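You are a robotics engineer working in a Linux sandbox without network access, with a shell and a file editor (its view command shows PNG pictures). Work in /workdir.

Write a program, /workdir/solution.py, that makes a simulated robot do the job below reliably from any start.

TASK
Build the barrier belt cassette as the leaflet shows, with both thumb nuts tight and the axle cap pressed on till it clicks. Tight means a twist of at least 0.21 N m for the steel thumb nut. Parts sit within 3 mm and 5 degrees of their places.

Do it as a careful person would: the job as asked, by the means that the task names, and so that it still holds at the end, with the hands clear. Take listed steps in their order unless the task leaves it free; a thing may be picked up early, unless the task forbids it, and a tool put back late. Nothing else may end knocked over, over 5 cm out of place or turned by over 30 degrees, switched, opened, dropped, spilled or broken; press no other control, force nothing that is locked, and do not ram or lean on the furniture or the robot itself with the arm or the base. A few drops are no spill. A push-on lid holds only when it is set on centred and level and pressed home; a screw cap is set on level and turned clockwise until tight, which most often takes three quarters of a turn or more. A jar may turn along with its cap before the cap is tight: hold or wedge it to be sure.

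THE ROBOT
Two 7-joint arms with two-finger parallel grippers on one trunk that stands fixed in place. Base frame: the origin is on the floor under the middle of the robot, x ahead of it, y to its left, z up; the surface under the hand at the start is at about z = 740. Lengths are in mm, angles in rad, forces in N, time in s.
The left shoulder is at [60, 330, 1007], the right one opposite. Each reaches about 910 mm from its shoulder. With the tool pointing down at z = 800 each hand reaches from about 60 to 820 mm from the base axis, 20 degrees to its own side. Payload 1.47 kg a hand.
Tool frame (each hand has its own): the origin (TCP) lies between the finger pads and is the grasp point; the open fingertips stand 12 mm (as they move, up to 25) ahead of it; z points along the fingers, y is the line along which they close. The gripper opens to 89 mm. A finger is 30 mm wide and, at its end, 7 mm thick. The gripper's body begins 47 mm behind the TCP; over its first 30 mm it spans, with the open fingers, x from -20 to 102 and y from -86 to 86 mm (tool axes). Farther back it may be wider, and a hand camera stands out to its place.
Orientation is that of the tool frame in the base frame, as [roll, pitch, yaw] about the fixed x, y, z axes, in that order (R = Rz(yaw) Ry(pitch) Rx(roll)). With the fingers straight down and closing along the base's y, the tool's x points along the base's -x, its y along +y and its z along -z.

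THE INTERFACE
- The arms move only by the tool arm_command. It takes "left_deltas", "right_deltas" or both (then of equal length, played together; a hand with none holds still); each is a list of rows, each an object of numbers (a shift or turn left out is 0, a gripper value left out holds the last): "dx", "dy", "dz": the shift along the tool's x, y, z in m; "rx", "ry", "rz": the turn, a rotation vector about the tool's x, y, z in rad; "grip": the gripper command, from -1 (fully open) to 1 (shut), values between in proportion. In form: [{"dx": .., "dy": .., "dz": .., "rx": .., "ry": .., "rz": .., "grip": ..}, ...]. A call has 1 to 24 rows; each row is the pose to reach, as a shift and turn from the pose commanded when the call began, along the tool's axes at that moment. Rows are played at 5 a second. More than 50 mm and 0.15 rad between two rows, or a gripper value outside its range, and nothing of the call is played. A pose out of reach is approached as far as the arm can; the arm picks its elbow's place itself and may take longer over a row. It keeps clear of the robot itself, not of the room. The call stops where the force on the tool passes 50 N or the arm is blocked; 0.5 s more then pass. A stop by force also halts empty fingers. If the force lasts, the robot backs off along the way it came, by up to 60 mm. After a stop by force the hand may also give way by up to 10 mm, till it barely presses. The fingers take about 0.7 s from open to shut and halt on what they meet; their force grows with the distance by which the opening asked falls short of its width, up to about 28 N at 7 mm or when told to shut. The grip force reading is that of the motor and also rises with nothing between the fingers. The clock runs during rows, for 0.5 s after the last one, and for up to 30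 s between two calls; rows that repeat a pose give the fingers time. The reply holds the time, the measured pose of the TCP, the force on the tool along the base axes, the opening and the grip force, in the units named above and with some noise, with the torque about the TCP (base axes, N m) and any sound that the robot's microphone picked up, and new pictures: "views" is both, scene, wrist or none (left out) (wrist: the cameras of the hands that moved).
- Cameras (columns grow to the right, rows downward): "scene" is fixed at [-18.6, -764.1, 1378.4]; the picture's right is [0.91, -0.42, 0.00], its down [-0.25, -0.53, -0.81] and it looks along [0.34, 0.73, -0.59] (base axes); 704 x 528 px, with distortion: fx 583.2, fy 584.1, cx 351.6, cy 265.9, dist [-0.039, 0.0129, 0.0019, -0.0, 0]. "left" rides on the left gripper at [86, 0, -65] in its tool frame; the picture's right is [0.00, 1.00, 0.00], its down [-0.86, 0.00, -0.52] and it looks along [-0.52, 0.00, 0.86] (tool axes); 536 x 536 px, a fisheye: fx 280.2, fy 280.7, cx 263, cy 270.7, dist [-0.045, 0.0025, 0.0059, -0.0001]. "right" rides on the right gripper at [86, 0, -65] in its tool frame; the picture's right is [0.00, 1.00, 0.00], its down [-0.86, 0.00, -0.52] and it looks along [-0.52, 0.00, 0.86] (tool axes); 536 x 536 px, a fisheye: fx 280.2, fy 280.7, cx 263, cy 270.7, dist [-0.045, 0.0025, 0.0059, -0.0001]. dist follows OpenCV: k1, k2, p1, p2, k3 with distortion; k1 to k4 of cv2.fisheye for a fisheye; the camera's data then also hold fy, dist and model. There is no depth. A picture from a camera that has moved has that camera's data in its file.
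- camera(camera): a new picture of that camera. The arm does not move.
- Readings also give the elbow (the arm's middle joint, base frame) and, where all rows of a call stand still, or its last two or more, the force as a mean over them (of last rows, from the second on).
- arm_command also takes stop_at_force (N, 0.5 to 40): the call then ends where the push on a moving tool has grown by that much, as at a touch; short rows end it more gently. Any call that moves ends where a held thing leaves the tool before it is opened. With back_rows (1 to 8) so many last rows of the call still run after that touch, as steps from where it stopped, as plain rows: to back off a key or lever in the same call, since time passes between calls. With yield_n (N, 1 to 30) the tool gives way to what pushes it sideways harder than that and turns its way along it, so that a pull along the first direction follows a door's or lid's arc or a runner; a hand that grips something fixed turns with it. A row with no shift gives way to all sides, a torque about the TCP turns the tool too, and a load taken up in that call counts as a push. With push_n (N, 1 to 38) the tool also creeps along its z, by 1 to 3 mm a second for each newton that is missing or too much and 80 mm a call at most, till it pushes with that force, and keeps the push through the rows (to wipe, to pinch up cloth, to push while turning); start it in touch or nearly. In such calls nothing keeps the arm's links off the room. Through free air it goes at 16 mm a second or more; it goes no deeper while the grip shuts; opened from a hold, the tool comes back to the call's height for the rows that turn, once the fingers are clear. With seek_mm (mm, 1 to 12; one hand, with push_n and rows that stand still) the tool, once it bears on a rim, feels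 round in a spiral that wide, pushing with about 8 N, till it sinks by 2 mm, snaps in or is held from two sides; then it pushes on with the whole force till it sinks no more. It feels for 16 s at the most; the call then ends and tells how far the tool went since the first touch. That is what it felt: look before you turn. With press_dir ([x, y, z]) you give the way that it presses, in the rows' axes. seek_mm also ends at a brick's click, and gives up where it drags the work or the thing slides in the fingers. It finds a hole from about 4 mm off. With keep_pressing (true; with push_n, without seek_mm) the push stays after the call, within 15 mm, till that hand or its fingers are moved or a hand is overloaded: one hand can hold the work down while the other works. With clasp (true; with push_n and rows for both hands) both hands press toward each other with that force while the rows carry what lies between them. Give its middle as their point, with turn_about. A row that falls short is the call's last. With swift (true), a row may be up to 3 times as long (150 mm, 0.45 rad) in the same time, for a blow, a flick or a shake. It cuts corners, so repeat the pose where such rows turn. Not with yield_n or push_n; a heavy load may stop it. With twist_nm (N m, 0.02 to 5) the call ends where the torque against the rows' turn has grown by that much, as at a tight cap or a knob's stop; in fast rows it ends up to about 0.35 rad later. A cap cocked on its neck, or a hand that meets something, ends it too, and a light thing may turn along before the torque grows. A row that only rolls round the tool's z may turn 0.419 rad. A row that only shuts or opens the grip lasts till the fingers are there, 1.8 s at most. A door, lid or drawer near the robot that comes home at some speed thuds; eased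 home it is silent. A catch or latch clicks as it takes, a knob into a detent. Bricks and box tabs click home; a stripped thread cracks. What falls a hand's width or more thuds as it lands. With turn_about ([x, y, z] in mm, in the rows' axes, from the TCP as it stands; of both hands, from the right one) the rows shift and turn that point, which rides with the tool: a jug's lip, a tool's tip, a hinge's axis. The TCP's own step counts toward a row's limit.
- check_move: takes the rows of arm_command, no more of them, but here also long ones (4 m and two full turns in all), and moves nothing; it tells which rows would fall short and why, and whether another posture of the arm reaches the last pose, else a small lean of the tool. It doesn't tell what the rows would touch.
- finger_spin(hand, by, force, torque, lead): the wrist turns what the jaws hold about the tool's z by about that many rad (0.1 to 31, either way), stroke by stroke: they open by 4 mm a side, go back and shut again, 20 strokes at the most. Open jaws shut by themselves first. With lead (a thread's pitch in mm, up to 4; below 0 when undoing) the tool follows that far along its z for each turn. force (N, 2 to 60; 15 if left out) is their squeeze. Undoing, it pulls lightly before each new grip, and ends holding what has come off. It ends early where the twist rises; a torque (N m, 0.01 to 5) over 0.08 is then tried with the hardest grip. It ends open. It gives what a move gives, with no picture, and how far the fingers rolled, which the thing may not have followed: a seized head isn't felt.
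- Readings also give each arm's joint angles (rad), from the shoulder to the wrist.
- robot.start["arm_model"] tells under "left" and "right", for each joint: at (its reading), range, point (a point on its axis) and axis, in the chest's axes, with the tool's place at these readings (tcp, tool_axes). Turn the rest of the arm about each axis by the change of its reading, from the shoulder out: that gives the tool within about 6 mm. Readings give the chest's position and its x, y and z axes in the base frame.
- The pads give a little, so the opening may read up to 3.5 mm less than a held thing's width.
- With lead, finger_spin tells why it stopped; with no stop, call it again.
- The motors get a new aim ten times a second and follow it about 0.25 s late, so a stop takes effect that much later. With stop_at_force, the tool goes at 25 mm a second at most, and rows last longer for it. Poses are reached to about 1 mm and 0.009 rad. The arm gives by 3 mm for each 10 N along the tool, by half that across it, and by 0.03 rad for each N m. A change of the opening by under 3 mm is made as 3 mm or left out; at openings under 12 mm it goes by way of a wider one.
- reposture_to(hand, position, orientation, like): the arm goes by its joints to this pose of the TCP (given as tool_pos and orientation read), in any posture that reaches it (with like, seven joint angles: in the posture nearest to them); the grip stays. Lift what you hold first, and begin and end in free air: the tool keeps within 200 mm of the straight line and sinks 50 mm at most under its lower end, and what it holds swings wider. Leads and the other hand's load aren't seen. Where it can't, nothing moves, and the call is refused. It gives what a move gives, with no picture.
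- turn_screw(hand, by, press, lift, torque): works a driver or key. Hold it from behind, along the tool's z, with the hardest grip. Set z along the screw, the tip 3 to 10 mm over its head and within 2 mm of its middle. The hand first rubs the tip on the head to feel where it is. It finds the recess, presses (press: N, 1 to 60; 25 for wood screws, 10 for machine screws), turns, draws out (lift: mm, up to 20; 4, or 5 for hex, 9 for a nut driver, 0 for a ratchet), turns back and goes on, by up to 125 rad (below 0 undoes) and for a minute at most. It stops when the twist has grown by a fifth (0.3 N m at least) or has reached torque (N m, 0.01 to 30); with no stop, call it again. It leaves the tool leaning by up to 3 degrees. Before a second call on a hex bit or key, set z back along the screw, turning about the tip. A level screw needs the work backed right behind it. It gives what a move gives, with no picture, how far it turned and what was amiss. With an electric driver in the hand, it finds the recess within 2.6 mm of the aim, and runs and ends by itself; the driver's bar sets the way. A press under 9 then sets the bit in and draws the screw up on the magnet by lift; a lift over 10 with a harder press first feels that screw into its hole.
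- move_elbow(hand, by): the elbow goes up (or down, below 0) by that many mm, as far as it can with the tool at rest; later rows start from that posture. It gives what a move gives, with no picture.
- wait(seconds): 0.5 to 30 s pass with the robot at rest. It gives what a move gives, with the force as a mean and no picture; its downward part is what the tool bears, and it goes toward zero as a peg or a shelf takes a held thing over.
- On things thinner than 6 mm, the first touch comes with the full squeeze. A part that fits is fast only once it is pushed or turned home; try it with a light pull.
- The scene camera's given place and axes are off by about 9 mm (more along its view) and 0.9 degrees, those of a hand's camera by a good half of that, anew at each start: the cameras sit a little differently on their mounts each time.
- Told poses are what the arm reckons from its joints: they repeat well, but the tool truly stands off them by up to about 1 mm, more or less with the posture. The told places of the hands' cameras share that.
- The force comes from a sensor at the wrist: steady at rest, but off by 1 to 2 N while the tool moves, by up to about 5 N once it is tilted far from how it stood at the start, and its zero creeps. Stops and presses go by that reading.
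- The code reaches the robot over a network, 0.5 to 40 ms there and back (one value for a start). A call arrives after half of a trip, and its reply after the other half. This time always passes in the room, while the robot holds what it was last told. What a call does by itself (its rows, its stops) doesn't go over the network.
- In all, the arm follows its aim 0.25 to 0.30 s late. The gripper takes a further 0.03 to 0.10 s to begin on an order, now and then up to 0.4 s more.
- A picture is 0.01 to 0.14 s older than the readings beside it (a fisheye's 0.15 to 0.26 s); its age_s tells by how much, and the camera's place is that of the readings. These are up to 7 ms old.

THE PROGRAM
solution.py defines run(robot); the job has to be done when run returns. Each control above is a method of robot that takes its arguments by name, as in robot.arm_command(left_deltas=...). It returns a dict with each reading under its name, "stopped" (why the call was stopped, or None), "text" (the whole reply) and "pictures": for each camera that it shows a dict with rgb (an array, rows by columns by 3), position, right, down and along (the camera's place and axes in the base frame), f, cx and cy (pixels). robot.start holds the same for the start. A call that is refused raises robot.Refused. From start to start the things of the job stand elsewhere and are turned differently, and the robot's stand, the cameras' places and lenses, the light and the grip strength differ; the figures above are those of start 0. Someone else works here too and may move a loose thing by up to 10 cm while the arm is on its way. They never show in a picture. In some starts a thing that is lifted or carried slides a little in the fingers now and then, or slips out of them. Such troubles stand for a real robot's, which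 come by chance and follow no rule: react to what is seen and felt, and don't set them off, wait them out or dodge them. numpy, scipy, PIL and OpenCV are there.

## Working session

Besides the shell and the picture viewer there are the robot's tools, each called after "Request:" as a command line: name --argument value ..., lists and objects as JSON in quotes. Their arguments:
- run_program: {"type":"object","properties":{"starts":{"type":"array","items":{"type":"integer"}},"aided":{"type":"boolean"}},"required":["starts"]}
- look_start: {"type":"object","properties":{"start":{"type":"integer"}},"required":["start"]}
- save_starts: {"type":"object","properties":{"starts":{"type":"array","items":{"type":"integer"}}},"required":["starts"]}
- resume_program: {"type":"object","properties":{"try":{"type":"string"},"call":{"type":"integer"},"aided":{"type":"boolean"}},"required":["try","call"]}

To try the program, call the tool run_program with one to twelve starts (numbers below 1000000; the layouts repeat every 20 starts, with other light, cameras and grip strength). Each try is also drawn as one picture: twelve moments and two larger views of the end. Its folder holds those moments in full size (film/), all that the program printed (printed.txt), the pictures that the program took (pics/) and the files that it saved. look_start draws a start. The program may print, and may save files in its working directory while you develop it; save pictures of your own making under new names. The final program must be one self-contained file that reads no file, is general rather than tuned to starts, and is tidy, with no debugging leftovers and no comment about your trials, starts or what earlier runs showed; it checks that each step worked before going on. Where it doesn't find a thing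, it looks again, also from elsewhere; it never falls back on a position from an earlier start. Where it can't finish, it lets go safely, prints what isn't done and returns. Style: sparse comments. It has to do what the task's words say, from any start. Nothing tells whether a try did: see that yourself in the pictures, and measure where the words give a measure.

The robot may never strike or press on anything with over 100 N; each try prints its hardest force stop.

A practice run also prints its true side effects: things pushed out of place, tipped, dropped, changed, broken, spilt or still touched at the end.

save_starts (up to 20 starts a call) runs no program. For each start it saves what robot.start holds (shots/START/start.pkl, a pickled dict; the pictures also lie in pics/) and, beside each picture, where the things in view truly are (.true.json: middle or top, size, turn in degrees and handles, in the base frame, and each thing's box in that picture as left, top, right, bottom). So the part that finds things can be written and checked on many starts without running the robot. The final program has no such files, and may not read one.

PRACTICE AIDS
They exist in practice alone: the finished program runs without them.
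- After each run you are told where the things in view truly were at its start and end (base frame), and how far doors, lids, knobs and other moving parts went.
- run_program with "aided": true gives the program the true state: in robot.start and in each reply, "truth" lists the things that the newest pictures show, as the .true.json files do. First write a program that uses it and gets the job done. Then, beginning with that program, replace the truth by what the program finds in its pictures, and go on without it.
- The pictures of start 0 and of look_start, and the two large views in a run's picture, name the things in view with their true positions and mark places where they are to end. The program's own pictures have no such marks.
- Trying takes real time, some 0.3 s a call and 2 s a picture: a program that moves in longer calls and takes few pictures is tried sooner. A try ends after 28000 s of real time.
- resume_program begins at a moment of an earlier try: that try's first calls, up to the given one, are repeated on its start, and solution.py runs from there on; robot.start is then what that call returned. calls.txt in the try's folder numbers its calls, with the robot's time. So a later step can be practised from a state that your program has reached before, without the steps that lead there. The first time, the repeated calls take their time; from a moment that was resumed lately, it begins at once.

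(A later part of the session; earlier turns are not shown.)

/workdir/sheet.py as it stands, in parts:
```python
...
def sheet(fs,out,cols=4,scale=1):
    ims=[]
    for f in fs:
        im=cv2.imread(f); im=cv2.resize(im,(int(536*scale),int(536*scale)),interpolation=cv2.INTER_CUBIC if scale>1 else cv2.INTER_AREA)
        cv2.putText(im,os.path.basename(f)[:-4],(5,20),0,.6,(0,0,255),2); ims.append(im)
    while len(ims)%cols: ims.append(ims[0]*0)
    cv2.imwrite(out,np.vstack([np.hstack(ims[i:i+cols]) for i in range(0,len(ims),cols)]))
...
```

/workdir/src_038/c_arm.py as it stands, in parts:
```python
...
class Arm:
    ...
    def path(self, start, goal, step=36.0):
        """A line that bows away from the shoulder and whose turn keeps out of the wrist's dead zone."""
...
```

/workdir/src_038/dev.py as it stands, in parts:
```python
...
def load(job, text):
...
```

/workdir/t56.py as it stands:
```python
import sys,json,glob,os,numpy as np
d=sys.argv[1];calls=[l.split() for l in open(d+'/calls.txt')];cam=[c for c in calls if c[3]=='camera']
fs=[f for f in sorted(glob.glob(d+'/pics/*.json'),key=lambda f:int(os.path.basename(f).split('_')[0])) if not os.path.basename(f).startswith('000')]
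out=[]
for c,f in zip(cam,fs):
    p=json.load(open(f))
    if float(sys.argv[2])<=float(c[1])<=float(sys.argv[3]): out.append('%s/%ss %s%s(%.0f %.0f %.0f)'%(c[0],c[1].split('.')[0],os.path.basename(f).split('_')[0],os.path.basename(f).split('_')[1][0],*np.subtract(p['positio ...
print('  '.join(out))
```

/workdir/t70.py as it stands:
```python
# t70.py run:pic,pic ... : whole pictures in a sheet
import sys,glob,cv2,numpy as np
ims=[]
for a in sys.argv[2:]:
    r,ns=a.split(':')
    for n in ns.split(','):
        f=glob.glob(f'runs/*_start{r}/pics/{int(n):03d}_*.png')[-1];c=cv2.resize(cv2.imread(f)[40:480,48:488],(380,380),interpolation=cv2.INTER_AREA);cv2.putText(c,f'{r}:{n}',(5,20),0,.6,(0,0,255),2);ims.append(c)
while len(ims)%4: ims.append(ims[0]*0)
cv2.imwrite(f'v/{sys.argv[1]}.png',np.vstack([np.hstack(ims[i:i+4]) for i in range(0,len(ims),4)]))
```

View /workdir/v/sheet.png

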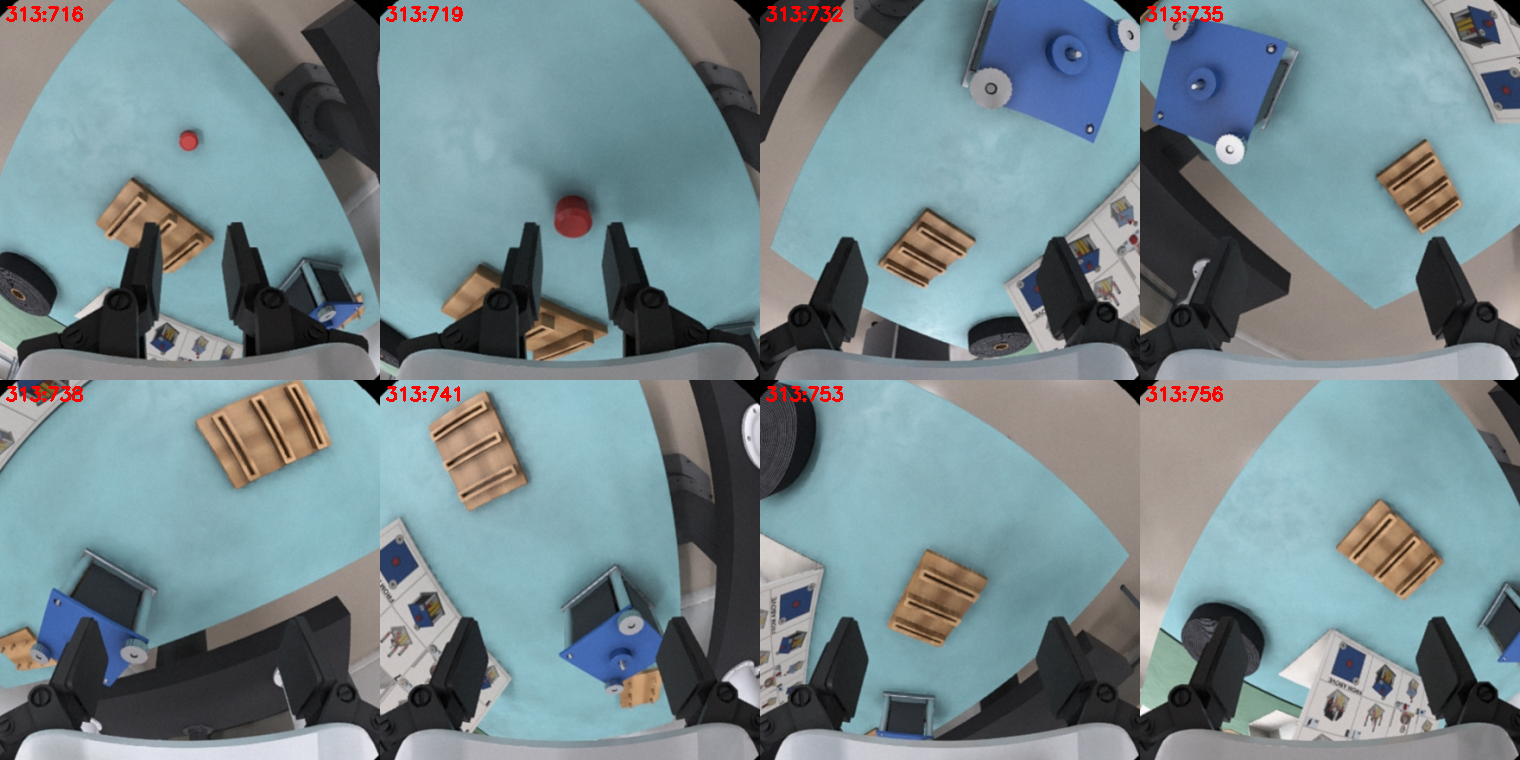

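```bash
cd /workdir && python3 t56.py runs/048_start316 70 850; echo; python3 t56.py runs/048_start318 230 830
```

```text
51/70s 061l(390 -107 264)  57/86s 069r(359 -572 290)  60/94s 073r(359 -572 133)  69/111s 084r(397 -402 290)  72/115s 087r(513 -494 325)  75/118s 091r(441 -624 290)  78/122s 094r(301 -576 325)  83/132s 101r(387 -418 290)  86/135s 104r(496 -518 324)  89/139s 108r(417 -643 289)  92/143s 111r(280 -586 325)  96/148s 116r(338 -649 290)  99/155s 120r(338 -648 133)  107/170s 129r(398 -130 280)  114/181s 137r(357 -83 134)  118/184s 141r(356 -82 134)  122/188s 146r(356 -83 134)  130/199s 155r(357 -82 263)  135/206s 160r(260 -496 288)  138/214s 164r(260 -496 131)  151/237s 179r(330 -33 289)  154/241s 182r(465 26 324)  157/245s 185r(548 -97 290)  160/248s 188r(440 -199 325)  165/258s 194r(279 -128 289)  168/262s 197r(425 -94 325)  171/265s 201r(483 -230 290)  174/269s 204r(358 -311 325)  188/309s 220r(281 -127 290)  191/312s 223r(424 -94 325)  194/316s 227r(483 -230 289)  197/320s 230r(359 -311 324)  213/365s 248r(280 -127 289)  216/369s 251r(424 -94 325)  219/373s 255r(483 -230 290)  222/376s 258r(359 -310 325)  236/416s 273r(281 -127 290)  239/420s 276r(424 -94 325)  242/423s 280r(483 -229 290)  245/427s 283r(358 -311 324)  260/473s 299l(249 -177 324)  263/477s 302l(344 -290 288)  266/480s 306l(473 -214 324)  269/484s 309l(420 -75 289)  285/528s 326r(281 -127 290)  288/532s 329r(425 -95 325)  291/535s 332r(483 -232 290)  294/539s 336r(358 -312 325)  307/574s 350l(237 -178 324)  310/578s 353l(333 -290 289)  313/582s 356l(462 -216 324)  316/585s 359l(412 -77 289)  331/627s 375r(281 -128 290)  334/631s 378r(425 -93 324)  337/635s 382r(483 -231 290)  340/639s 385r(359 -311 325)  352/678s 398r(279 -128 290)  355/681s 401r(425 -94 324)  358/685s 404r(483 -230 290)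  361/689s 407r(359 -311 324)  375/735s 422r(281 -127 290)  378/739s 425r(426 -94 324)  381/742s 428r(484 -230 290)  384/746s 432r(359 -311 325)  398/789s 447r(280 -126 290)  401/793s 450r(425 -94 325)  404/796s 453r(483 -229 290)  407/800s 456r(359 -310 324)

152/239s 180r(525 -42 254)  162/257s 192r(594 -84 249)  168/266s 198l(323 146 274)  171/270s 202l(322 146 203)  179/285s 211l(533 -53 318)  188/299s 220r(446 -9 290)  191/303s 224r(586 38 325)  194/306s 227r(656 -92 290)  197/310s 230r(540 -184 325)  210/349s 245l(430 -40 324)  213/352s 248l(566 -101 289)  216/356s 251l(649 23 324)  219/360s 255l(541 126 289)  232/394s 269l(431 -42 324)  235/398s 272l(565 -103 289)  238/402s 276l(649 21 324)  241/406s 279l(543 124 289)  255/444s 294r(443 14 290)  258/448s 298r(582 66 325)  261/451s 301r(657 -61 290)  264/455s 304r(544 -159 325)  277/489s 318l(430 -40 324)  280/493s 321l(564 -101 288)  283/497s 325l(648 22 324)  286/501s 328l(542 126 289)  299/537s 342l(432 -41 324)  302/541s 345l(566 -102 289)  305/544s 348l(649 20 325)  308/548s 351l(544 124 289)  321/585s 365l(432 -42 323)  324/589s 369l(566 -102 289)  327/593s 372l(650 20 324)  330/597s 375l(544 124 289)  343/634s 389l(431 -42 323)  346/638s 392l(566 -102 288)  349/642s 395l(650 21 323)  352/646s 398l(543 123 289)  356/663s 403l(263 142 274)  359/667s 406l(263 142 203)  367/682s 414l(534 -53 318)  377/703s 425l(602 33 246)  383/713s 431l(431 -41 324)  386/717s 434l(566 -102 289)  389/720s 437l(650 20 324)  392/724s 440l(544 124 289)  405/757s 454l(434 -50 324)  408/761s 457l(569 -113 289)  411/765s 460l(654 9 323)  414/769s 463l(548 114 288)  428/803s 478r(437 15 290)  431/807s 481r(575 68 324)  434/811s 484r(651 -59 290)  437/815s 487r(540 -155 325)  441/822s 492r(611 28 275)  444/826s 495r(611 28 203)
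```

View /workdir/runs/048_start316/film.png

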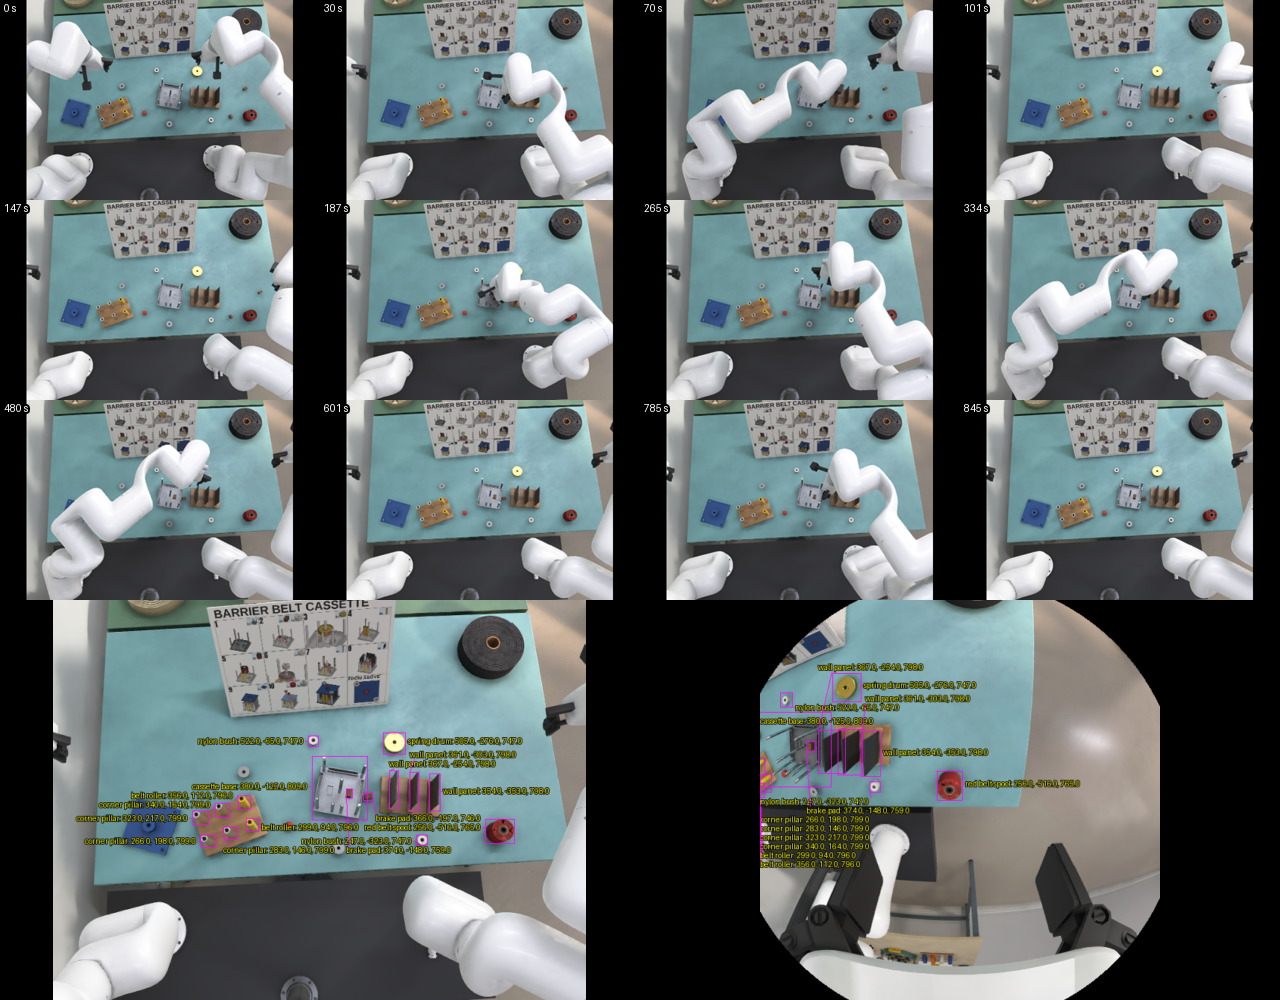

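```bash
cd /workdir && python3 t70.py sheet 318:192,202,211,220,224,227,230,392,414,425,437,487
```

```text
(no output)
```

View /workdir/v/sheet.png

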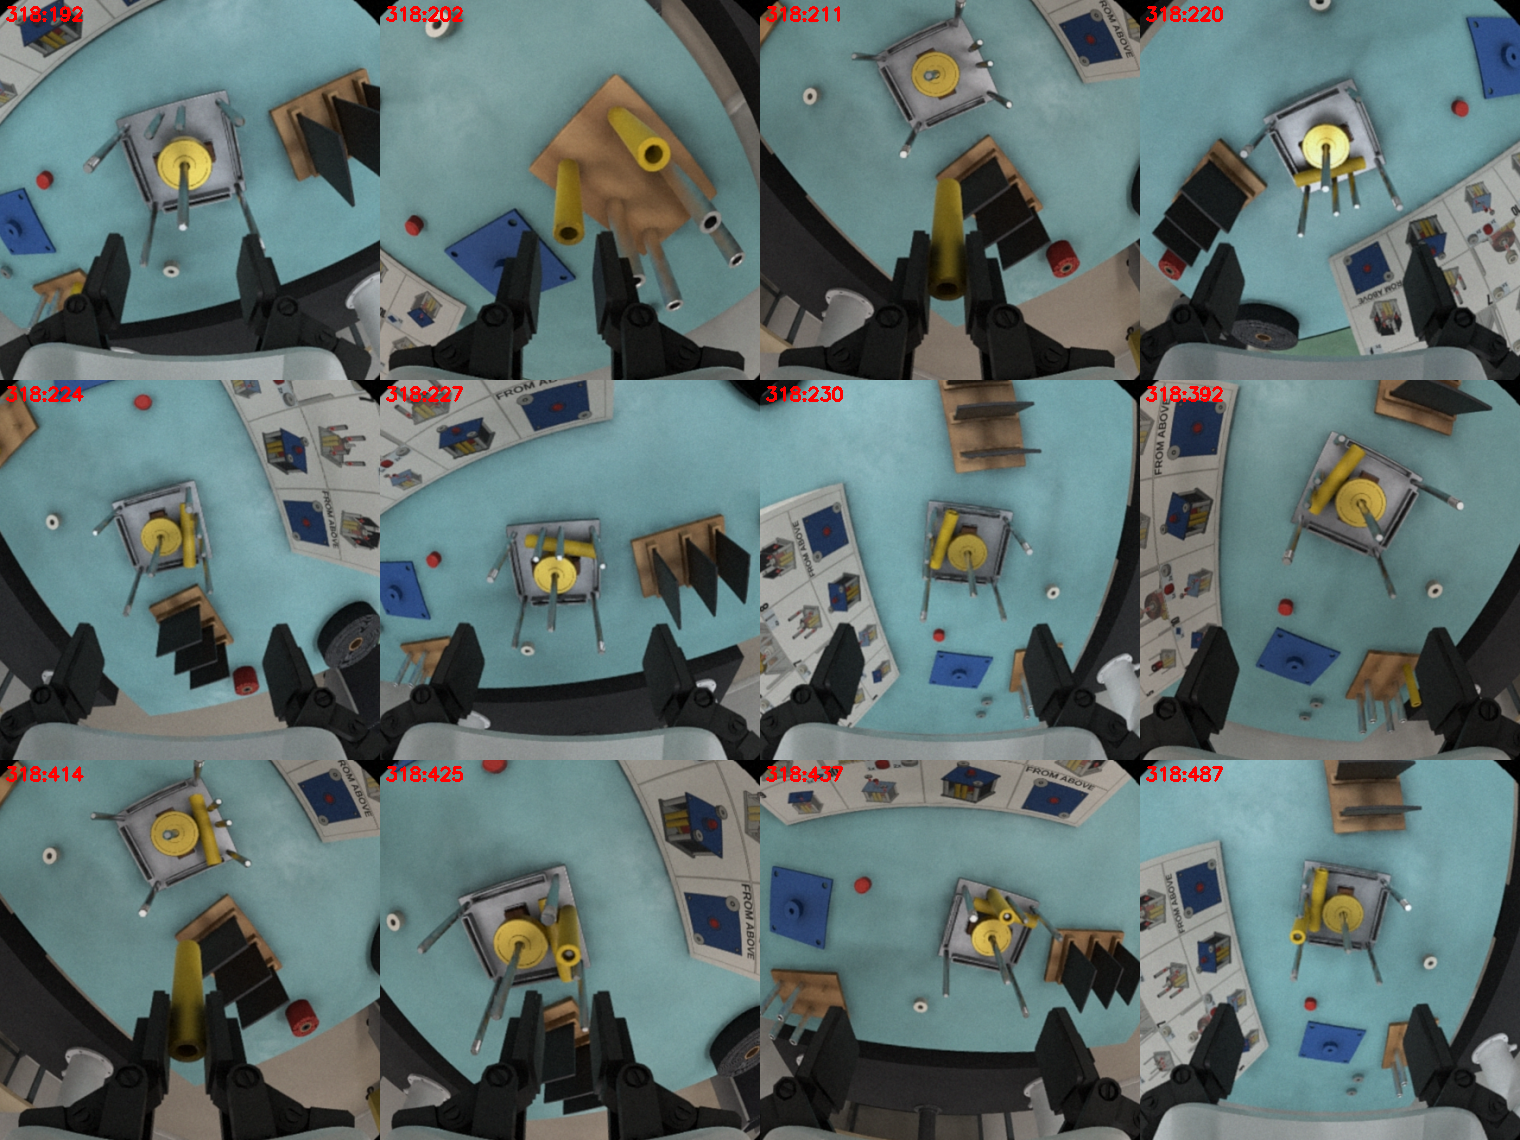

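```bash
cd /workdir && cat > t76.py <<'E'
# what came before each look-round: the last pictures and the calls since
import sys,json,glob,os,numpy as np
for d in sorted(sum((glob.glob('runs/'+a) for a in sys.argv[1:]),[])):
    calls=[l.split() for l in open(d+'/calls.txt')];cam=[c for c in calls if c[3]=='camera']
    fs=[f for f in sorted(glob.glob(d+'/pics/*.json'),key=lambda f:int(os.path.basename(f).split('_')[0])) if not os.path.basename(f).startswith('000')]
    P=np.array([np.subtract(json.load(open(f))['position'],(0,0,740)) for f in fs]);N=[os.path.basename(f).split('_')[0] for f in fs]
    i=15;last=-9
    while i<len(P)-3:
        if np.abs(P[i:i+4,2]-(325,290,325,290)).max()<8 or np.abs(P[i:i+4,2]-(290,325,290,325)).max()<8:
            if i!=last:
                a,b=int(cam[i-1][0]),int(cam[i][0])
                dt=np.diff([float(c[1]) for c in calls[a-1:b]])
                print(d[5:],cam[i][1],'pic',N[i-1],N[i],' '.join('(%.0f %.0f %.0f)'%tuple(p) for p in P[i-3:i]),'|',' '.join('%s%.1f'%(c[3][0] if c[3]!='arm_command' else '',t) for c,t in zip(calls[a:b-2],dt)))
            i+=4;last=i
        else: i+=1
E
python3 t76.py '048*' '039*' | grep -v start316 | cut -c1-230; python3 t56.py runs/048_start319 1000 1450; grep -n finger_spin runs/048_start319/calls.txt runs/048_start312/calls.txt runs/048_start320/calls.txt
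```

```text
039_start300 348.3 pic 231 244 (416 -39 248) (295 129 274) (295 129 203) | 3.0 1.2 1.3 1.6 1.7 1.2 2.3 1.6 r2.1 0.9
039_start300 859.5 pic 562 572 (471 33 247) (479 312 274) (480 312 119) | 1.0 5.3 1.2 1.3 1.4 r0.8 1.0
039_start301 460.1 pic 276 300 (280 1 150) (515 36 285) (525 -46 247) | 3.1 r2.0 r1.7 1.2 1.7 9.6 2.1 1.2 5.3 2.6 3.4 9.3 3.1 1.1 5.4 2.1 1.4 1.6 r3.0 1.0
039_start301 1074.2 pic 592 602 (386 12 247) (477 302 274) (476 301 120) | 1.0 5.4 1.1 1.3 1.4 r0.8 1.0
039_start302 189.5 pic 100 127 (356 -156 278) (298 -143 133) (298 -142 263) | 2.3 r4.6 0.9 1.4 9.5 1.9 1.2 5.4 2.5 2.0 9.6 3.1 1.1 5.4 2.4 1.3 1.4 r4.1 1.0
039_start302 290.8 pic 179 194 (328 -208 261) (262 -589 275) (263 -590 118) | 2.4 1.4 1.3 1.6 5.6 1.4 2.4 0.9 1.4 r2.5 1.0
039_start303 296.0 pic 201 215 (625 72 248) (358 65 274) (358 64 204) | 3.0 1.4 1.5 1.5 2.7 1.4 2.3 1.6 r2.2 0.9
039_start303 807.1 pic 497 509 (619 -88 247) (641 -300 275) (641 -299 207) | 2.8 1.2 1.3 1.3 1.2 2.3 1.6 r3.1 0.9
039_start303 847.3 pic 525 538 (503 -402 325) (641 -246 275) (641 -252 207) | 2.8 1.2 1.5 1.6 1.0 1.2 2.3 1.6 r2.9 0.9
039_start303 1021.0 pic 603 630 (685 -295 290) (546 -346 325) (551 -132 282) | 1.2 5.3 1.0 2.7 0.9 1.9 0.9 1.8 1.0 2.0 1.0 1.7 1.0 1.8 0.9 2.4 0.9 2.0 1.2 4.9 1.4 1.1 r1.8 1.0
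039_start303 1050.0 pic 644 652 (653 -307 289) (514 -357 325) (641 -199 275) | 1.0 2.4 0.9 1.7 r3.4 1.0
039_start303 1199.6 pic 725 731 (554 43 326) (554 44 325) (553 45 349) | 1.9 4.3 4.8 3.9
039_start303 1372.3 pic 832 838 (554 32 326) (554 30 339) (555 30 338) | 1.8 4.0 4.4 3.3
039_start303 1473.0 pic 874 888 (647 -369 289) (502 -404 324) (553 -217 317) | 1.4 5.4 0.9 3.2 0.9 1.9 1.2 4.3 1.4 1.1 r1.4 1.0
039_start303 2031.9 pic 1006 1028 (580 346 120) (554 26 256) (671 -53 249) | 4.1 r1.8 r2.9 1.1 1.8 9.5 1.9 1.3 5.4 2.5 2.8 9.3 3.1 1.1 5.4 2.1 1.4 1.3 r4.5 1.0
039_start304 110.7 pic 074 085 (361 60 265) (310 -90 290) (310 -89 132) | 1.0 5.4 1.3 1.3 1.4 r2.7 0.9
039_start304 235.1 pic 155 170 (143 -164 131) (360 43 278) (321 3 132) | 1.2 0.9 1.0 1.1 1.0 1.0 5.3 1.5 1.4 1.3 r5.7 0.9
039_start304 867.3 pic 546 553 (344 246 210) (358 15 317) (488 98 246) | 1.4 r1.9 1.4 r3.1 0.9
039_start306 114.2 pic 074 085 (311 -31 264) (460 -120 290) (464 -123 132) | 1.1 5.4 1.4 1.3 1.6 r2.3 0.9
039_start306 1104.5 pic 576 599 (310 251 120) (313 -54 258) (320 -53 248) | 3.3 r1.6 1.2 1.8 9.5 2.0 1.1 5.4 2.6 3.4 9.4 3.0 1.2 5.3 2.2 1.4 1.4 r2.9 1.0
039_start306 1193.6 pic 623 642 (431 453 274) (430 453 119) (306 -63 258) | 1.8 1.4 1.0 3.1 f18.5 f2.1 f2.1 f2.1 f2.1 f2.1 1.3 2.4 1.2 1.4 r3.7 1.0
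039_start309 210.2 pic 145 156 (560 -77 261) (389 -623 274) (388 -624 118) | 1.0 5.3 1.2 1.3 1.4 r5.3 1.0
039_start311 383.9 pic 258 270 (528 -13 248) (574 -78 275) (574 -76 150) | 2.6 1.7 1.3 1.4 1.4 2.3 1.3 r1.4 0.9
039_start311 821.2 pic 535 544 (468 -209 248) (626 50 274) (627 48 123) | 1.0 5.4 0.9 1.3 1.4 r2.8 0.9
039_start311 1124.2 pic 607 629 (494 146 120) (483 -116 258) (314 -86 246) | 3.6 r1.6 1.2 1.7 9.5 2.1 1.2 5.3 2.5 3.4 9.3 3.0 1.1 5.4 2.1 1.3 1.4 r1.0 1.0
048_start312 187.3 pic 101 128 (448 -29 278) (476 20 133) (476 20 262) | 2.3 r1.6 0.9 1.4 9.4 2.2 1.1 5.4 2.5 1.8 9.5 3.0 1.2 5.3 2.4 1.3 1.6 r3.4 1.0
048_start312 337.1 pic 212 226 (510 40 248) (548 -282 274) (548 -283 115) | 2.4 1.6 1.6 1.5 3.0 1.6 2.3 1.0 1.5 r3.8 0.9
048_start313 152.4 pic 110 120 (428 -46 261) (403 -136 290) (400 -136 132) | 1.0 5.4 1.3 1.3 1.3 r1.6 1.0
048_start313 285.1 pic 180 192 (467 -307 290) (467 -308 133) (410 -86 280) | 3.5 6.1 1.5 5.3 4.2 1.3 r5.1 0.9
048_start313 543.4 pic 351 363 (504 -156 247) (661 -261 275) (661 -262 151) | 2.6 1.7 1.3 1.6 1.3 2.3 1.5 r4.2 0.9
048_start313 1422.1 pic 719 732 (411 -244 246) (332 -524 275) (330 -524 121) | 2.3 1.3 1.4 1.5 1.8 1.3 2.3 0.9 1.5 r4.9 0.9
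048_start314 149.1 pic 106 119 (280 -46 131) (281 -47 132) (282 -47 132) | 1.2 5.5 1.1 1.3 2.3 0.9 1.4 r1.4 0.9
048_start315 184.0 pic 118 132 (758 -439 287) (758 -438 131) (483 -121 278) | 4.2 6.8 3.0 1.2 5.3 5.0 1.3 r3.3 1.0
048_start315 757.2 pic 488 500 (571 -168 248) (641 -334 274) (641 -334 207) | 2.8 1.2 1.3 1.5 2.4 1.1 2.3 1.6 r2.0 0.9
048_start315 1236.8 pic 644 668 (335 226 119) (482 -127 257) (575 -139 248) | 3.7 r1.7 r2.0 2.0 1.3 9.5 2.1 1.2 5.3 2.5 5.4 3.1 9.4 3.1 1.1 5.3 2.2 1.3 1.3 r5.0 1.0
048_start315 1507.3 pic 705 726 (406 -547 120) (501 -106 258) (508 -121 247) | 3.2 r2.2 1.1 2.0 9.4 2.1 1.3 5.4 2.5 4.8 9.3 3.0 1.1 5.3 2.2 1.3 1.3 r2.1 1.0
048_start317 1235.6 pic 591 604 (585 -187 247) (358 -288 274) (358 -288 122) | 2.4 1.2 1.5 1.6 1.4 1.4 2.4 0.9 1.4 r4.6 0.9
048_start318 285.4 pic 202 211 (594 -84 249) (323 146 274) (322 146 203) | 3.0 1.2 1.4 1.6 5.3 1.2
048_start318 349.1 pic 230 245 (586 38 325) (656 -92 290) (540 -184 325) | r10.1 r3.4 1.0 2.6 7.2 1.0 3.9 1.4 1.6 r4.5 1.0
048_start318 713.3 pic 425 431 (263 142 203) (534 -53 318) (602 33 246) | 1.4 1.6 r5.1 1.0
048_start318 1342.0 pic 795 809 (602 -65 247) (431 300 273) (430 300 119) | 2.5 1.1 1.4 1.6 2.0 1.4 2.3 1.0 1.4 r2.0 1.0
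048_start319 216.0 pic 155 165 (488 -10 259) (407 -483 275) (407 -483 118) | 1.0 5.4 1.3 1.4 1.3 r5.1 1.0
048_start319 1382.0 pic 631 654 (563 248 120) (464 -46 257) (472 -150 252) | 5.0 r2.4 r1.8 2.0 1.7 9.5 2.2 1.2 5.3 2.6 4.4 9.3 3.1 1.1 5.4 2.1 1.4 1.4 r1.3 0.9
048_start321 386.9 pic 264 277 (588 114 246) (283 4 274) (282 3 150) | 2.6 1.1 1.4 1.6 1.2 1.3 2.4 1.4 r1.3 0.9
048_start321 505.9 pic 312 337 (302 10 150) (516 39 286) (526 -43 246) | 2.5 r2.2 r2.5 1.1 1.8 9.5 2.0 1.1 5.4 2.6 3.3 9.4 3.0 1.1 5.4 2.3 1.4 1.3 r3.1 0.9
048_start321 551.4 pic 353 367 (381 -504 324) (405 -486 274) (404 -486 118) | 2.4 1.2 1.4 1.5 3.0 1.4 2.3 1.0 1.4 r4.2 1.0
048_start322 188.2 pic 099 126 (357 -156 279) (298 -143 133) (297 -143 263) | 2.2 r4.6 1.0 1.3 9.6 2.1 1.2 5.4 2.6 2.0 9.5 3.2 1.1 5.4 2.4 1.4 1.3 r4.2 1.0
048_start323 1261.8 pic 580 603 (579 346 119) (552 26 256) (672 -55 247) | 4.6 r2.6 r3.4 1.2 1.7 9.5 2.0 1.1 5.3 2.6 3.0 9.3 2.9 1.1 5.4 2.1 1.4 1.3 r5.1 0.9
545/1036s 600l(576 -48 250)  550/1043s 605l(564 248 274)  553/1051s 608l(563 248 120)  560/1062s 615l(464 -46 257)  572/1317s 631l(472 -150 252)  594/1382s 654r(454 -347 290)  597/1385s 657r(586 -416 325)  600/1389s 660r(542 -557 289)  603/1393s 663r(395 -539 325)  607/1400s 668r(566 -462 274)  610/1408s 671r(568 -462 120)  617/1419s 678r(467 -53 257)  631/1441s 692r(473 -132 301)
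runs/048_start319/calls.txt:539:539 951.3 s finger_spin
runs/048_start319/calls.txt:540:540 1010.6 s finger_spin
runs/048_start319/calls.txt:541:541 1032.7 s finger_spin
runs/048_start319/calls.txt:565:565 1132.5 s finger_spin
runs/048_start319/calls.txt:566:566 1195.0 s finger_spin
runs/048_start319/calls.txt:567:567 1262.2 s finger_spin
runs/048_start319/calls.txt:568:568 1313.0 s finger_spin
runs/048_start312/calls.txt:568:568 1033.5 s finger_spin
runs/048_start312/calls.txt:569:569 1094.9 s finger_spin
runs/048_start312/calls.txt:570:570 1138.9 s finger_spin
runs/048_start312/calls.txt:594:594 1238.5 s finger_spin
runs/048_start312/calls.txt:595:595 1298.2 s finger_spin
runs/048_start312/calls.txt:596:596 1341.2 s finger_spin
runs/048_start320/calls.txt:502:502 904.0 s finger_spin
runs/048_start320/calls.txt:503:503 965.2 s finger_spin
runs/048_start320/calls.txt:504:504 1010.4 s finger_spin
runs/048_start320/calls.txt:528:528 1109.0 s finger_spin
runs/048_start320/calls.txt:529:529 1169.3 s finger_spin
runs/048_start320/calls.txt:530:530 1212.7 s finger_spin
```

```bash
cd /workdir && sed -n 555,575p runs/048_start319/calls.txt; ls runs/048_start319/film; python3 - <<'E'
import cv2,glob,numpy as np
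ims=[]
for n in (600,615,631,678,692):
    f=glob.glob(f'runs/048_start319/pics/{n:03d}_*.png')[0]
    im=cv2.imread(f);c=cv2.resize(im[90:410,110:430],(640,640),interpolation=cv2.INTER_CUBIC);cv2.putText(c,str(n),(5,20),0,.7,(0,0,255),2);ims.append(c)
f=sorted(glob.glob('runs/048_start319/film/*.png'))[-1];print(f);im=cv2.imread(f);print(im.shape)
ims.append(cv2.resize(im,(640,640)))
cv2.imwrite('v/sheet.png',np.vstack([np.hstack(ims[:3]),np.hstack(ims[3:])]))
E
```

```text
555 1055.0 s arm_command
556 1056.5 s arm_command
557 1058.1 s arm_command
558 1061.2 s arm_command
559 1062.0 s arm_command
560 1062.0 s camera
561 1063.6 s arm_command
562 1065.0 s arm_command
563 1065.9 s arm_command
564 1068.7 s arm_command
565 1132.5 s finger_spin
566 1195.0 s finger_spin
567 1262.2 s finger_spin
568 1313.0 s finger_spin
569 1314.0 s arm_command
570 1316.3 s arm_command
571 1317.1 s arm_command
572 1317.1 s camera
573 1322.1 s arm_command
574 1324.5 s reposture_to
575 1326.3 s reposture_to
00_0s.png
01_38s.png
02_96s.png
03_135s.png
04_223s.png
05_307s.png
06_474s.png
07_651s.png
08_803s.png
09_1011s.png
10_1262s.png
11_1447s.png
runs/048_start319/film/11_1447s.png
(400, 640, 3)
```

View /workdir/v/sheet.png

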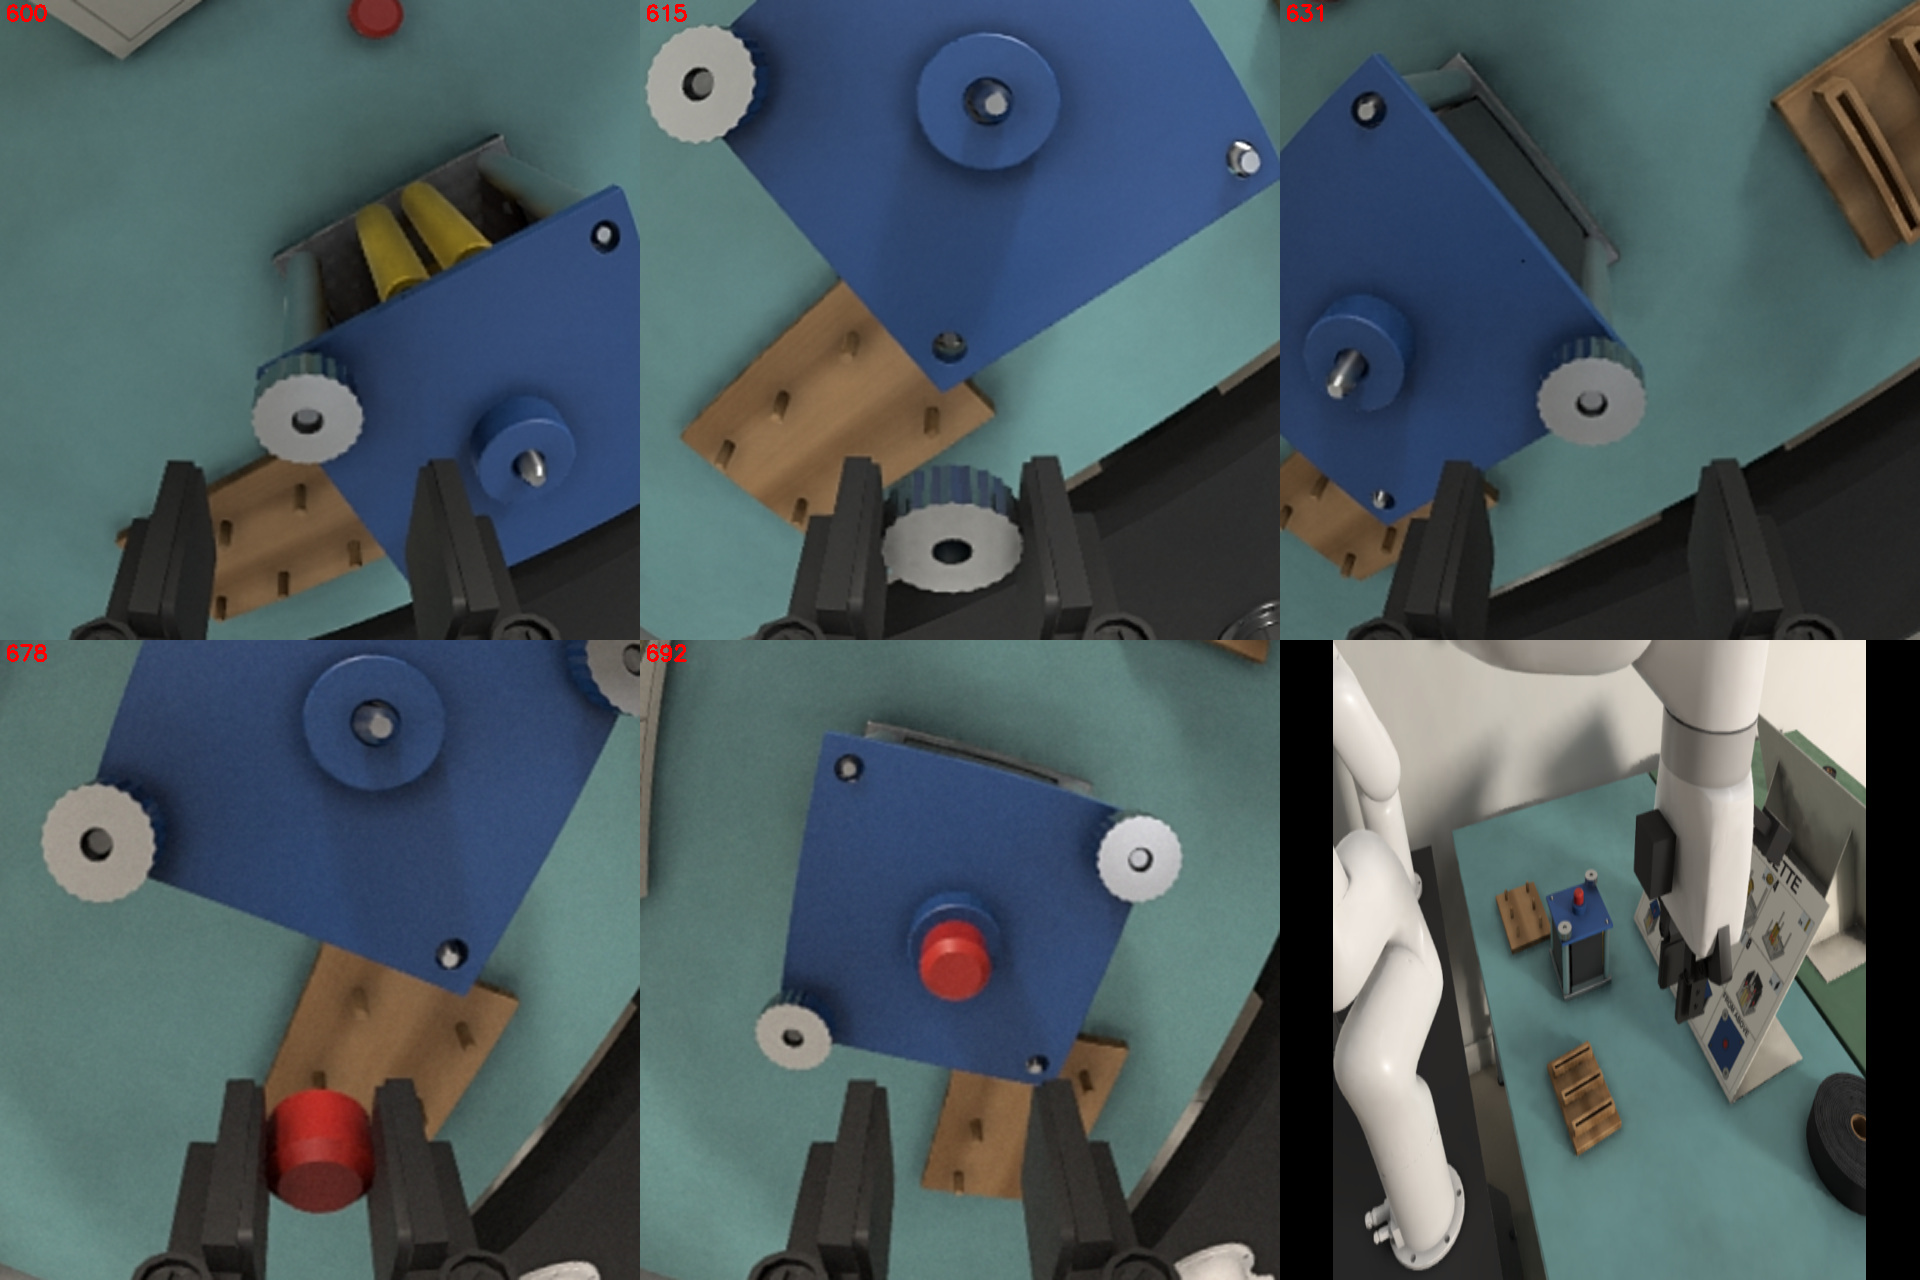

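```bash
cd /workdir && sed -n 525,546p runs/048_start319/calls.txt; cat > solution.py <<'E'
def run(robot):
    print(robot.start['text'])
    for _ in range(6):
        r = robot.finger_spin(hand='left', by=31, force=15, torque=0.27, lead=1.25)
        print('-----', r['text'])
        if 'torque asked' in r['text']:
            break
    r = robot.camera(camera='left')
    for _ in range(2):
        r = robot.finger_spin(hand='left', by=31, force=15, torque=0.27, lead=1.25)
        print('-----', r['text'])
E
cat build.py final.py | head -80
```

```text
525 872.1 s arm_command
526 872.9 s arm_command
527 872.9 s camera
528 875.3 s arm_command
529 876.5 s arm_command
530 877.8 s arm_command
531 879.4 s arm_command
532 882.1 s arm_command
533 882.9 s arm_command
534 882.9 s camera
535 884.5 s arm_command
536 885.9 s arm_command
537 886.8 s arm_command
538 889.6 s arm_command
539 951.3 s finger_spin
540 1010.6 s finger_spin
541 1032.7 s finger_spin
542 1033.7 s arm_command
543 1036.0 s arm_command
544 1036.8 s arm_command
545 1036.8 s camera
546 1038.6 s arm_command
import sys,base64,zlib,pickle,glob
# build.py UNTIL DROPS [run:done ...]   DROPS: 0 or count@first-last
src=''.join(open(f'src/{n}.py').read() for n in ('a_core','b_shapes','b_vision','c_arm','d_bench','d_search','e_job'))
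states={}
for a in sys.argv[3:]:
    run,done=a.split(':');raw=open(f'runs/{run}/state{int(done):02d}.pkl','rb').read();s=pickle.loads(raw)
    t=[l.split()[3] for l in open(f'runs/{run}/trace.txt') if l.startswith(f"{s['calls']} ")] or [l.split()[3] for l in open(f'runs/{run}/trace.txt') if l.startswith(f"{s['calls']-1} ")]
    print(run,'resume at call',s['calls'],t);states[float(t[0][1:])]=base64.b64encode(zlib.compress(raw)).decode()
open('solution.py','w').write(src+open('src/dev.py').read()+f'\nUNTIL={sys.argv[1]}\nDROPS={sys.argv[2]!r}\nSTATES={states!r}\n')
compile(open('solution.py').read(),'s','exec')
import ast,sys,re,collections
src=''.join(open(f'src/{n}.py').read() for n in ('a_core','b_shapes','b_vision','c_arm','d_bench','d_search','e_job'))
src=''.join(l for l in src.splitlines(True) if not l.rstrip().endswith('#DEV'))
src=src.replace("except Failed as trouble:\n","except Failed:\n")
tree=ast.parse(src);open(sys.argv[1] if len(sys.argv)>1 else 'solution.py','w').write(src)
# unused names
words=collections.Counter(re.findall(r'[A-Za-z_]\w*',src))
for n in ast.walk(tree):
    if isinstance(n,(ast.FunctionDef,ast.ClassDef)) and words[n.name]<2 and n.name not in('run','__add__'): print('unused',n.name)
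    if isinstance(n,ast.FunctionDef):
        st={x.id for x in ast.walk(n) if isinstance(x,ast.Name) and isinstance(x.ctx,ast.Store)}|{a.arg for a in n.args.args}
        ld={x.id for x in ast.walk(n) if isinstance(x,ast.Name) and isinstance(x.ctx,ast.Load)}
        if st-ld-{'_','self'}: print('unused in',n.name,st-ld-{'_','self'})
for n in tree.body:
    for x in ast.walk(n) if isinstance(n,(ast.Assign,ast.Import,ast.ImportFrom)) else []:
        name=x.id if isinstance(x,ast.Name) and isinstance(x.ctx,ast.Store) else (x.asname or x.name) if isinstance(x,ast.alias) else None
        if name and words[name]<2: print('unused',name)
L=src.split('\n');print(len(L),'lines; over 120:',sum(len(l)>120 for l in L),'max',max(map(len,L)),'log' in re.findall(r'\blog(?=\()(?<!np\.log)',src))
```

Request:
resume_program --try "048_start319" --call 538 --aided true

```text
start 319: the program ran to its end; ended at 1057 s after 6 calls; force stops 0; side effects: none; picture: runs/049_start319/film.png
truly, at the start (base frame, mm): cassette base middle [453.0, -49.0, 809.0], turned 89.0 degrees; nylon bush middle [451.0, -408.0, 747.0], turned 108.0 degrees; nylon bush middle [547.0, -329.0, 747.0], turned -165.0 degrees; spring drum middle [315.0, -5.0, 747.0], turned -15.0 degrees; red belt spool middle [504.0, -162.0, 765.0], turned 83.0 degrees; brake pad middle [346.0, -112.0, 747.0], turned -174.0 degrees; brake pad middle [412.0, -470.0, 747.0], turned -160.0 degrees; corner pillar middle [330.0, 181.0, 799.0], turned -88.0 degrees; corner pillar middle [332.0, 126.0, 799.0], turned -88.0 degrees; corner pillar middle [390.0, 182.0, 799.0], turned -88.0 degrees; corner pillar middle [392.0, 127.0, 799.0], turned -88.0 degrees; belt roller middle [333.0, 71.0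, 796.0], turned -88.0 degrees; belt roller middle [393.0, 72.0, 796.0], turned -88.0 degrees; wall panel middle [366.0, -233.0, 798.0], turned 3.0 degrees; wall panel middle [369.0, -283.0, 798.0], turned 3.0 degrees; wall panel middle [372.0, -333.0, 798.0], turned 3.0 degrees
truly, at the end (base frame, mm): cassette base middle [453.0, -49.0, 809.0], turned 88.0 degrees; spring drum middle [454.0, -49.0, 773.0], turned -29.0 degrees; red belt spool middle [453.0, -49.0, 805.0], turned 157.0 degrees; brake pad middle [454.0, -24.0, 759.0], turned -92.0 degrees; corner pillar middle [503.0, -1.0, 799.0], turned -45.0 degrees; corner pillar middle [406.0, 2.0, 799.0], turned 61.0 degrees; corner pillar middle [501.0, -99.0, 799.0], turned -45.0 degrees; corner pillar middle [403.0, -96.0, 799.0], turned -29.0 degrees; belt roller middle [505.0, -39.0, 796.0], turned 135.0 degrees; belt roller middle [503.0, -62.0, 796.0], turned -29.0 degrees; wall panel middle [452.0, -102.0, 798.0], turned -2.0 degrees; wall panel middle [396.0, -43.0, 804.0], turned 88.0 degrees; wall panel middle [455.0, 4.0, 798.0], turned -1.0 degrees; cassette lid middle [453.0, -48.0, 861.0], turned 88.0 degrees; steel thumb nut middle [587.0, 332.0, 748.0], turned 75.0 degrees; steel thumb nut middle [503.0, -1.0, 861.0], turned 129.0 degrees
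0.04, 0.12, 0.02]
left_finger_gap: 44.4
left_grasp_force: 0.0
left_joint angles: [0.41, 0.356, 0.253, 1.838, -0.096, 0.944, 0.202]
left_elbow: [192.1, 258.0, 1263.9]
right_tool_pos: [390.9, -529.4, 1140.2]
right_orientation: [3.141, -0.002, 0.004]
right_contact_force: [-0.5, 0.0, -0.1]
right_mean force: [-0.51, 0.03, -0.14]
right_torque: [-0.01, -0.06, 0.01]
right_finger_gap: 10.0
right_grasp_force: 0.1
right_joint angles: [-0.543, -0.281, 0.0, 1.834, 0.002, 1.588, -0.546]
right_elbow: [33.2, -313.8, 1303.0]
chest position: [-0.0, 0.1, 1007.0]
chest axes: [[1.0, 0.0, 0.0], [0.0, 1.0, 0.0], [0.0, 0.0, 1.0]]
fingers rolled: 0.646
strokes: 2
stopped: the twist at the wrist rose to the torque asked for
----- time_s: 1045.5
left_tool_pos: [504.0, -0.6, 884.9]
left_orientation: [3.131, -0.016, -0.604]
left_contact_force: [0.7, 0.2, -0.1]
left_mean force: [0.75, 0.32, -0.08]
left_torque: [-0.02, 0.11, 0.01]
left_finger_gap: 44.4
left_grasp_force: 0.0
left_joint angles: [0.398, 0.358, 0.267, 1.836, -0.103, 0.944, 0.103]
left_elbow: [193.1, 259.0, 1264.0]
right_tool_pos: [390.9, -529.4, 1140.2]
right_orientation: [3.141, -0.002, 0.004]
right_contact_force: [-0.5, 0.0, -0.2]
right_mean force: [-0.54, 0.06, -0.21]
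right_torque: [-0.01, -0.06, 0.01]
right_finger_gap: 10.0
right_grasp_force: 0.0
right_joint angles: [-0.543, -0.281, 0.0, 1.834, 0.002, 1.588, -0.546]
right_elbow: [33.2, -313.8, 1303.0]
chest position: [-0.0, 0.1, 1007.0]
chest axes: [[1.0, 0.0, 0.0], [0.0, 1.0, 0.0], [0.0, 0.0, 1.0]]
fingers rolled: 0.017
strokes: 2
stopped: the twist at the wrist rose to the torque asked for
----- time_s: 1056.6
left_tool_pos: [504.0, -0.7, 885.0]
left_orientation: [3.131, -0.015, -0.691]
left_contact_force: [0.6, 0.2, -0.2]
left_mean force: [0.61, 0.31, -0.18]
left_torque: [-0.03, 0.09, 0.02]
left_finger_gap: 44.4
left_grasp_force: 0.0
left_joint angles: [0.386, 0.361, 0.281, 1.834, -0.108, 0.948, 0.019]
left_elbow: [194.0, 259.9, 1263.1]
right_tool_pos: [390.9, -529.4, 1140.2]
right_orientation: [3.141, -0.002, 0.004]
right_contact_force: [-0.8, 0.0, 0.1]
right_mean force: [-0.69, 0.03, -0.13]
right_torque: [-0.01, -0.11, 0.0]
right_finger_gap: 10.0
right_grasp_force: 0.1
right_joint angles: [-0.543, -0.281, 0.0, 1.834, 0.002, 1.588, -0.546]
right_elbow: [33.2, -313.8, 1303.0]
chest position: [-0.0, 0.1, 1007.0]
chest axes: [[1.0, 0.0, 0.0], [0.0, 1.0, 0.0], [0.0, 0.0, 1.0]]
fingers rolled: 0.017
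strokes: 2
stopped: the twist at the wrist rose to the torque asked for
```

```bash
cd /workdir && cp final_v3.py solution.py; python3 t56.py runs/048_start319 690 890; sed -n 425,524p runs/048_start319/calls.txt | awk '{printf "%s:%s%s ", $1,$2,substr($4,1,1)}'
```

```text
420/696s 469r(451 -227 275)  423/700s 472r(452 -227 207)  430/710s 479r(456 -33 325)  441/730s 491r(538 -104 247)  446/734s 496r(454 -278 274)  449/739s 499r(454 -277 207)  456/749s 506r(471 -45 325)  467/769s 518r(401 39 246)  472/776s 523r(457 -327 275)  475/780s 526r(456 -325 208)  482/790s 533r(459 -45 325)  493/811s 545r(539 2 246)  499/821s 551l(515 38 274)  502/829s 554l(516 36 123)  509/842s 561l(459 -66 262)  519/856s 572l(498 24 252)  524/865s 577l(399 229 274)  527/872s 580l(398 230 119)  534/882s 587l(451 -61 257)
425:704.4a 426:705.8a 427:707.3a 428:709.3a 429:710.0a 430:710.0c 431:711.7a 432:717.0a 433:717.8a 434:718.8a 435:721.9a 436:722.9a 437:724.4a 438:725.6a 439:729.5a 440:730.3a 441:730.3c 442:731.4a 443:732.7r 444:733.9a 445:734.6a 446:734.7c 447:738.2a 448:738.9a 449:739.0c 450:741.8a 451:743.1a 452:744.7a 453:746.3a 454:749.0a 455:749.8a 456:749.8c 457:751.6a 458:757.0a 459:757.8a 460:758.7a 461:761.9a 462:762.8a 463:764.6a 464:765.7a 465:769.1a 466:769.8a 467:769.9c 468:770.9a 469:773.3r 470:775.2a 471:776.0a 472:776.0c 473:779.5a 474:780.3a 475:780.3c 476:783.1a 477:784.3a 478:785.7a 479:787.2a 480:789.8a 481:790.5a 482:790.5c 483:792.2a 484:797.5a 485:798.3a 486:799.3a 487:802.4a 488:803.4a 489:805.1a 490:806.7a 491:810.7a 492:811.4a 493:811.5c 494:813.2a 495:816.2r 496:819.3r 497:820.5a 498:821.2a 499:821.3c 500:828.2a 501:829.0a 502:829.0c 503:831.4a 504:832.6a 505:833.9a 506:836.3a 507:841.6a 508:842.4a 509:842.4c 510:844.2a 511:845.2a 512:846.1a 513:849.3a 514:850.8a 515:852.4a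 516:853.7a 517:856.1a 518:856.8a 519:856.9c 520:858.5a 521:863.4r 522:864.4a 523:865.1a 524:865.1c 
```

```bash
cd /workdir && python3 - <<'E'
import cv2,glob,numpy as np
ims=[]
for n in (479,491,506,518,533,545,561,572):
    f=glob.glob(f'runs/048_start319/pics/{n:03d}_*.png')[0]
    im=cv2.imread(f);c=cv2.resize(im[100:420,110:430],(480,480),interpolation=cv2.INTER_CUBIC);c=(255*(c/255.)**0.7).astype(np.uint8);cv2.putText(c,str(n),(5,20),0,.7,(0,0,255),2);ims.append(c)
cv2.imwrite('v/sheet.png',np.vstack([np.hstack(ims[:4]),np.hstack(ims[4:])]))
E
```

```text
(no output)
```

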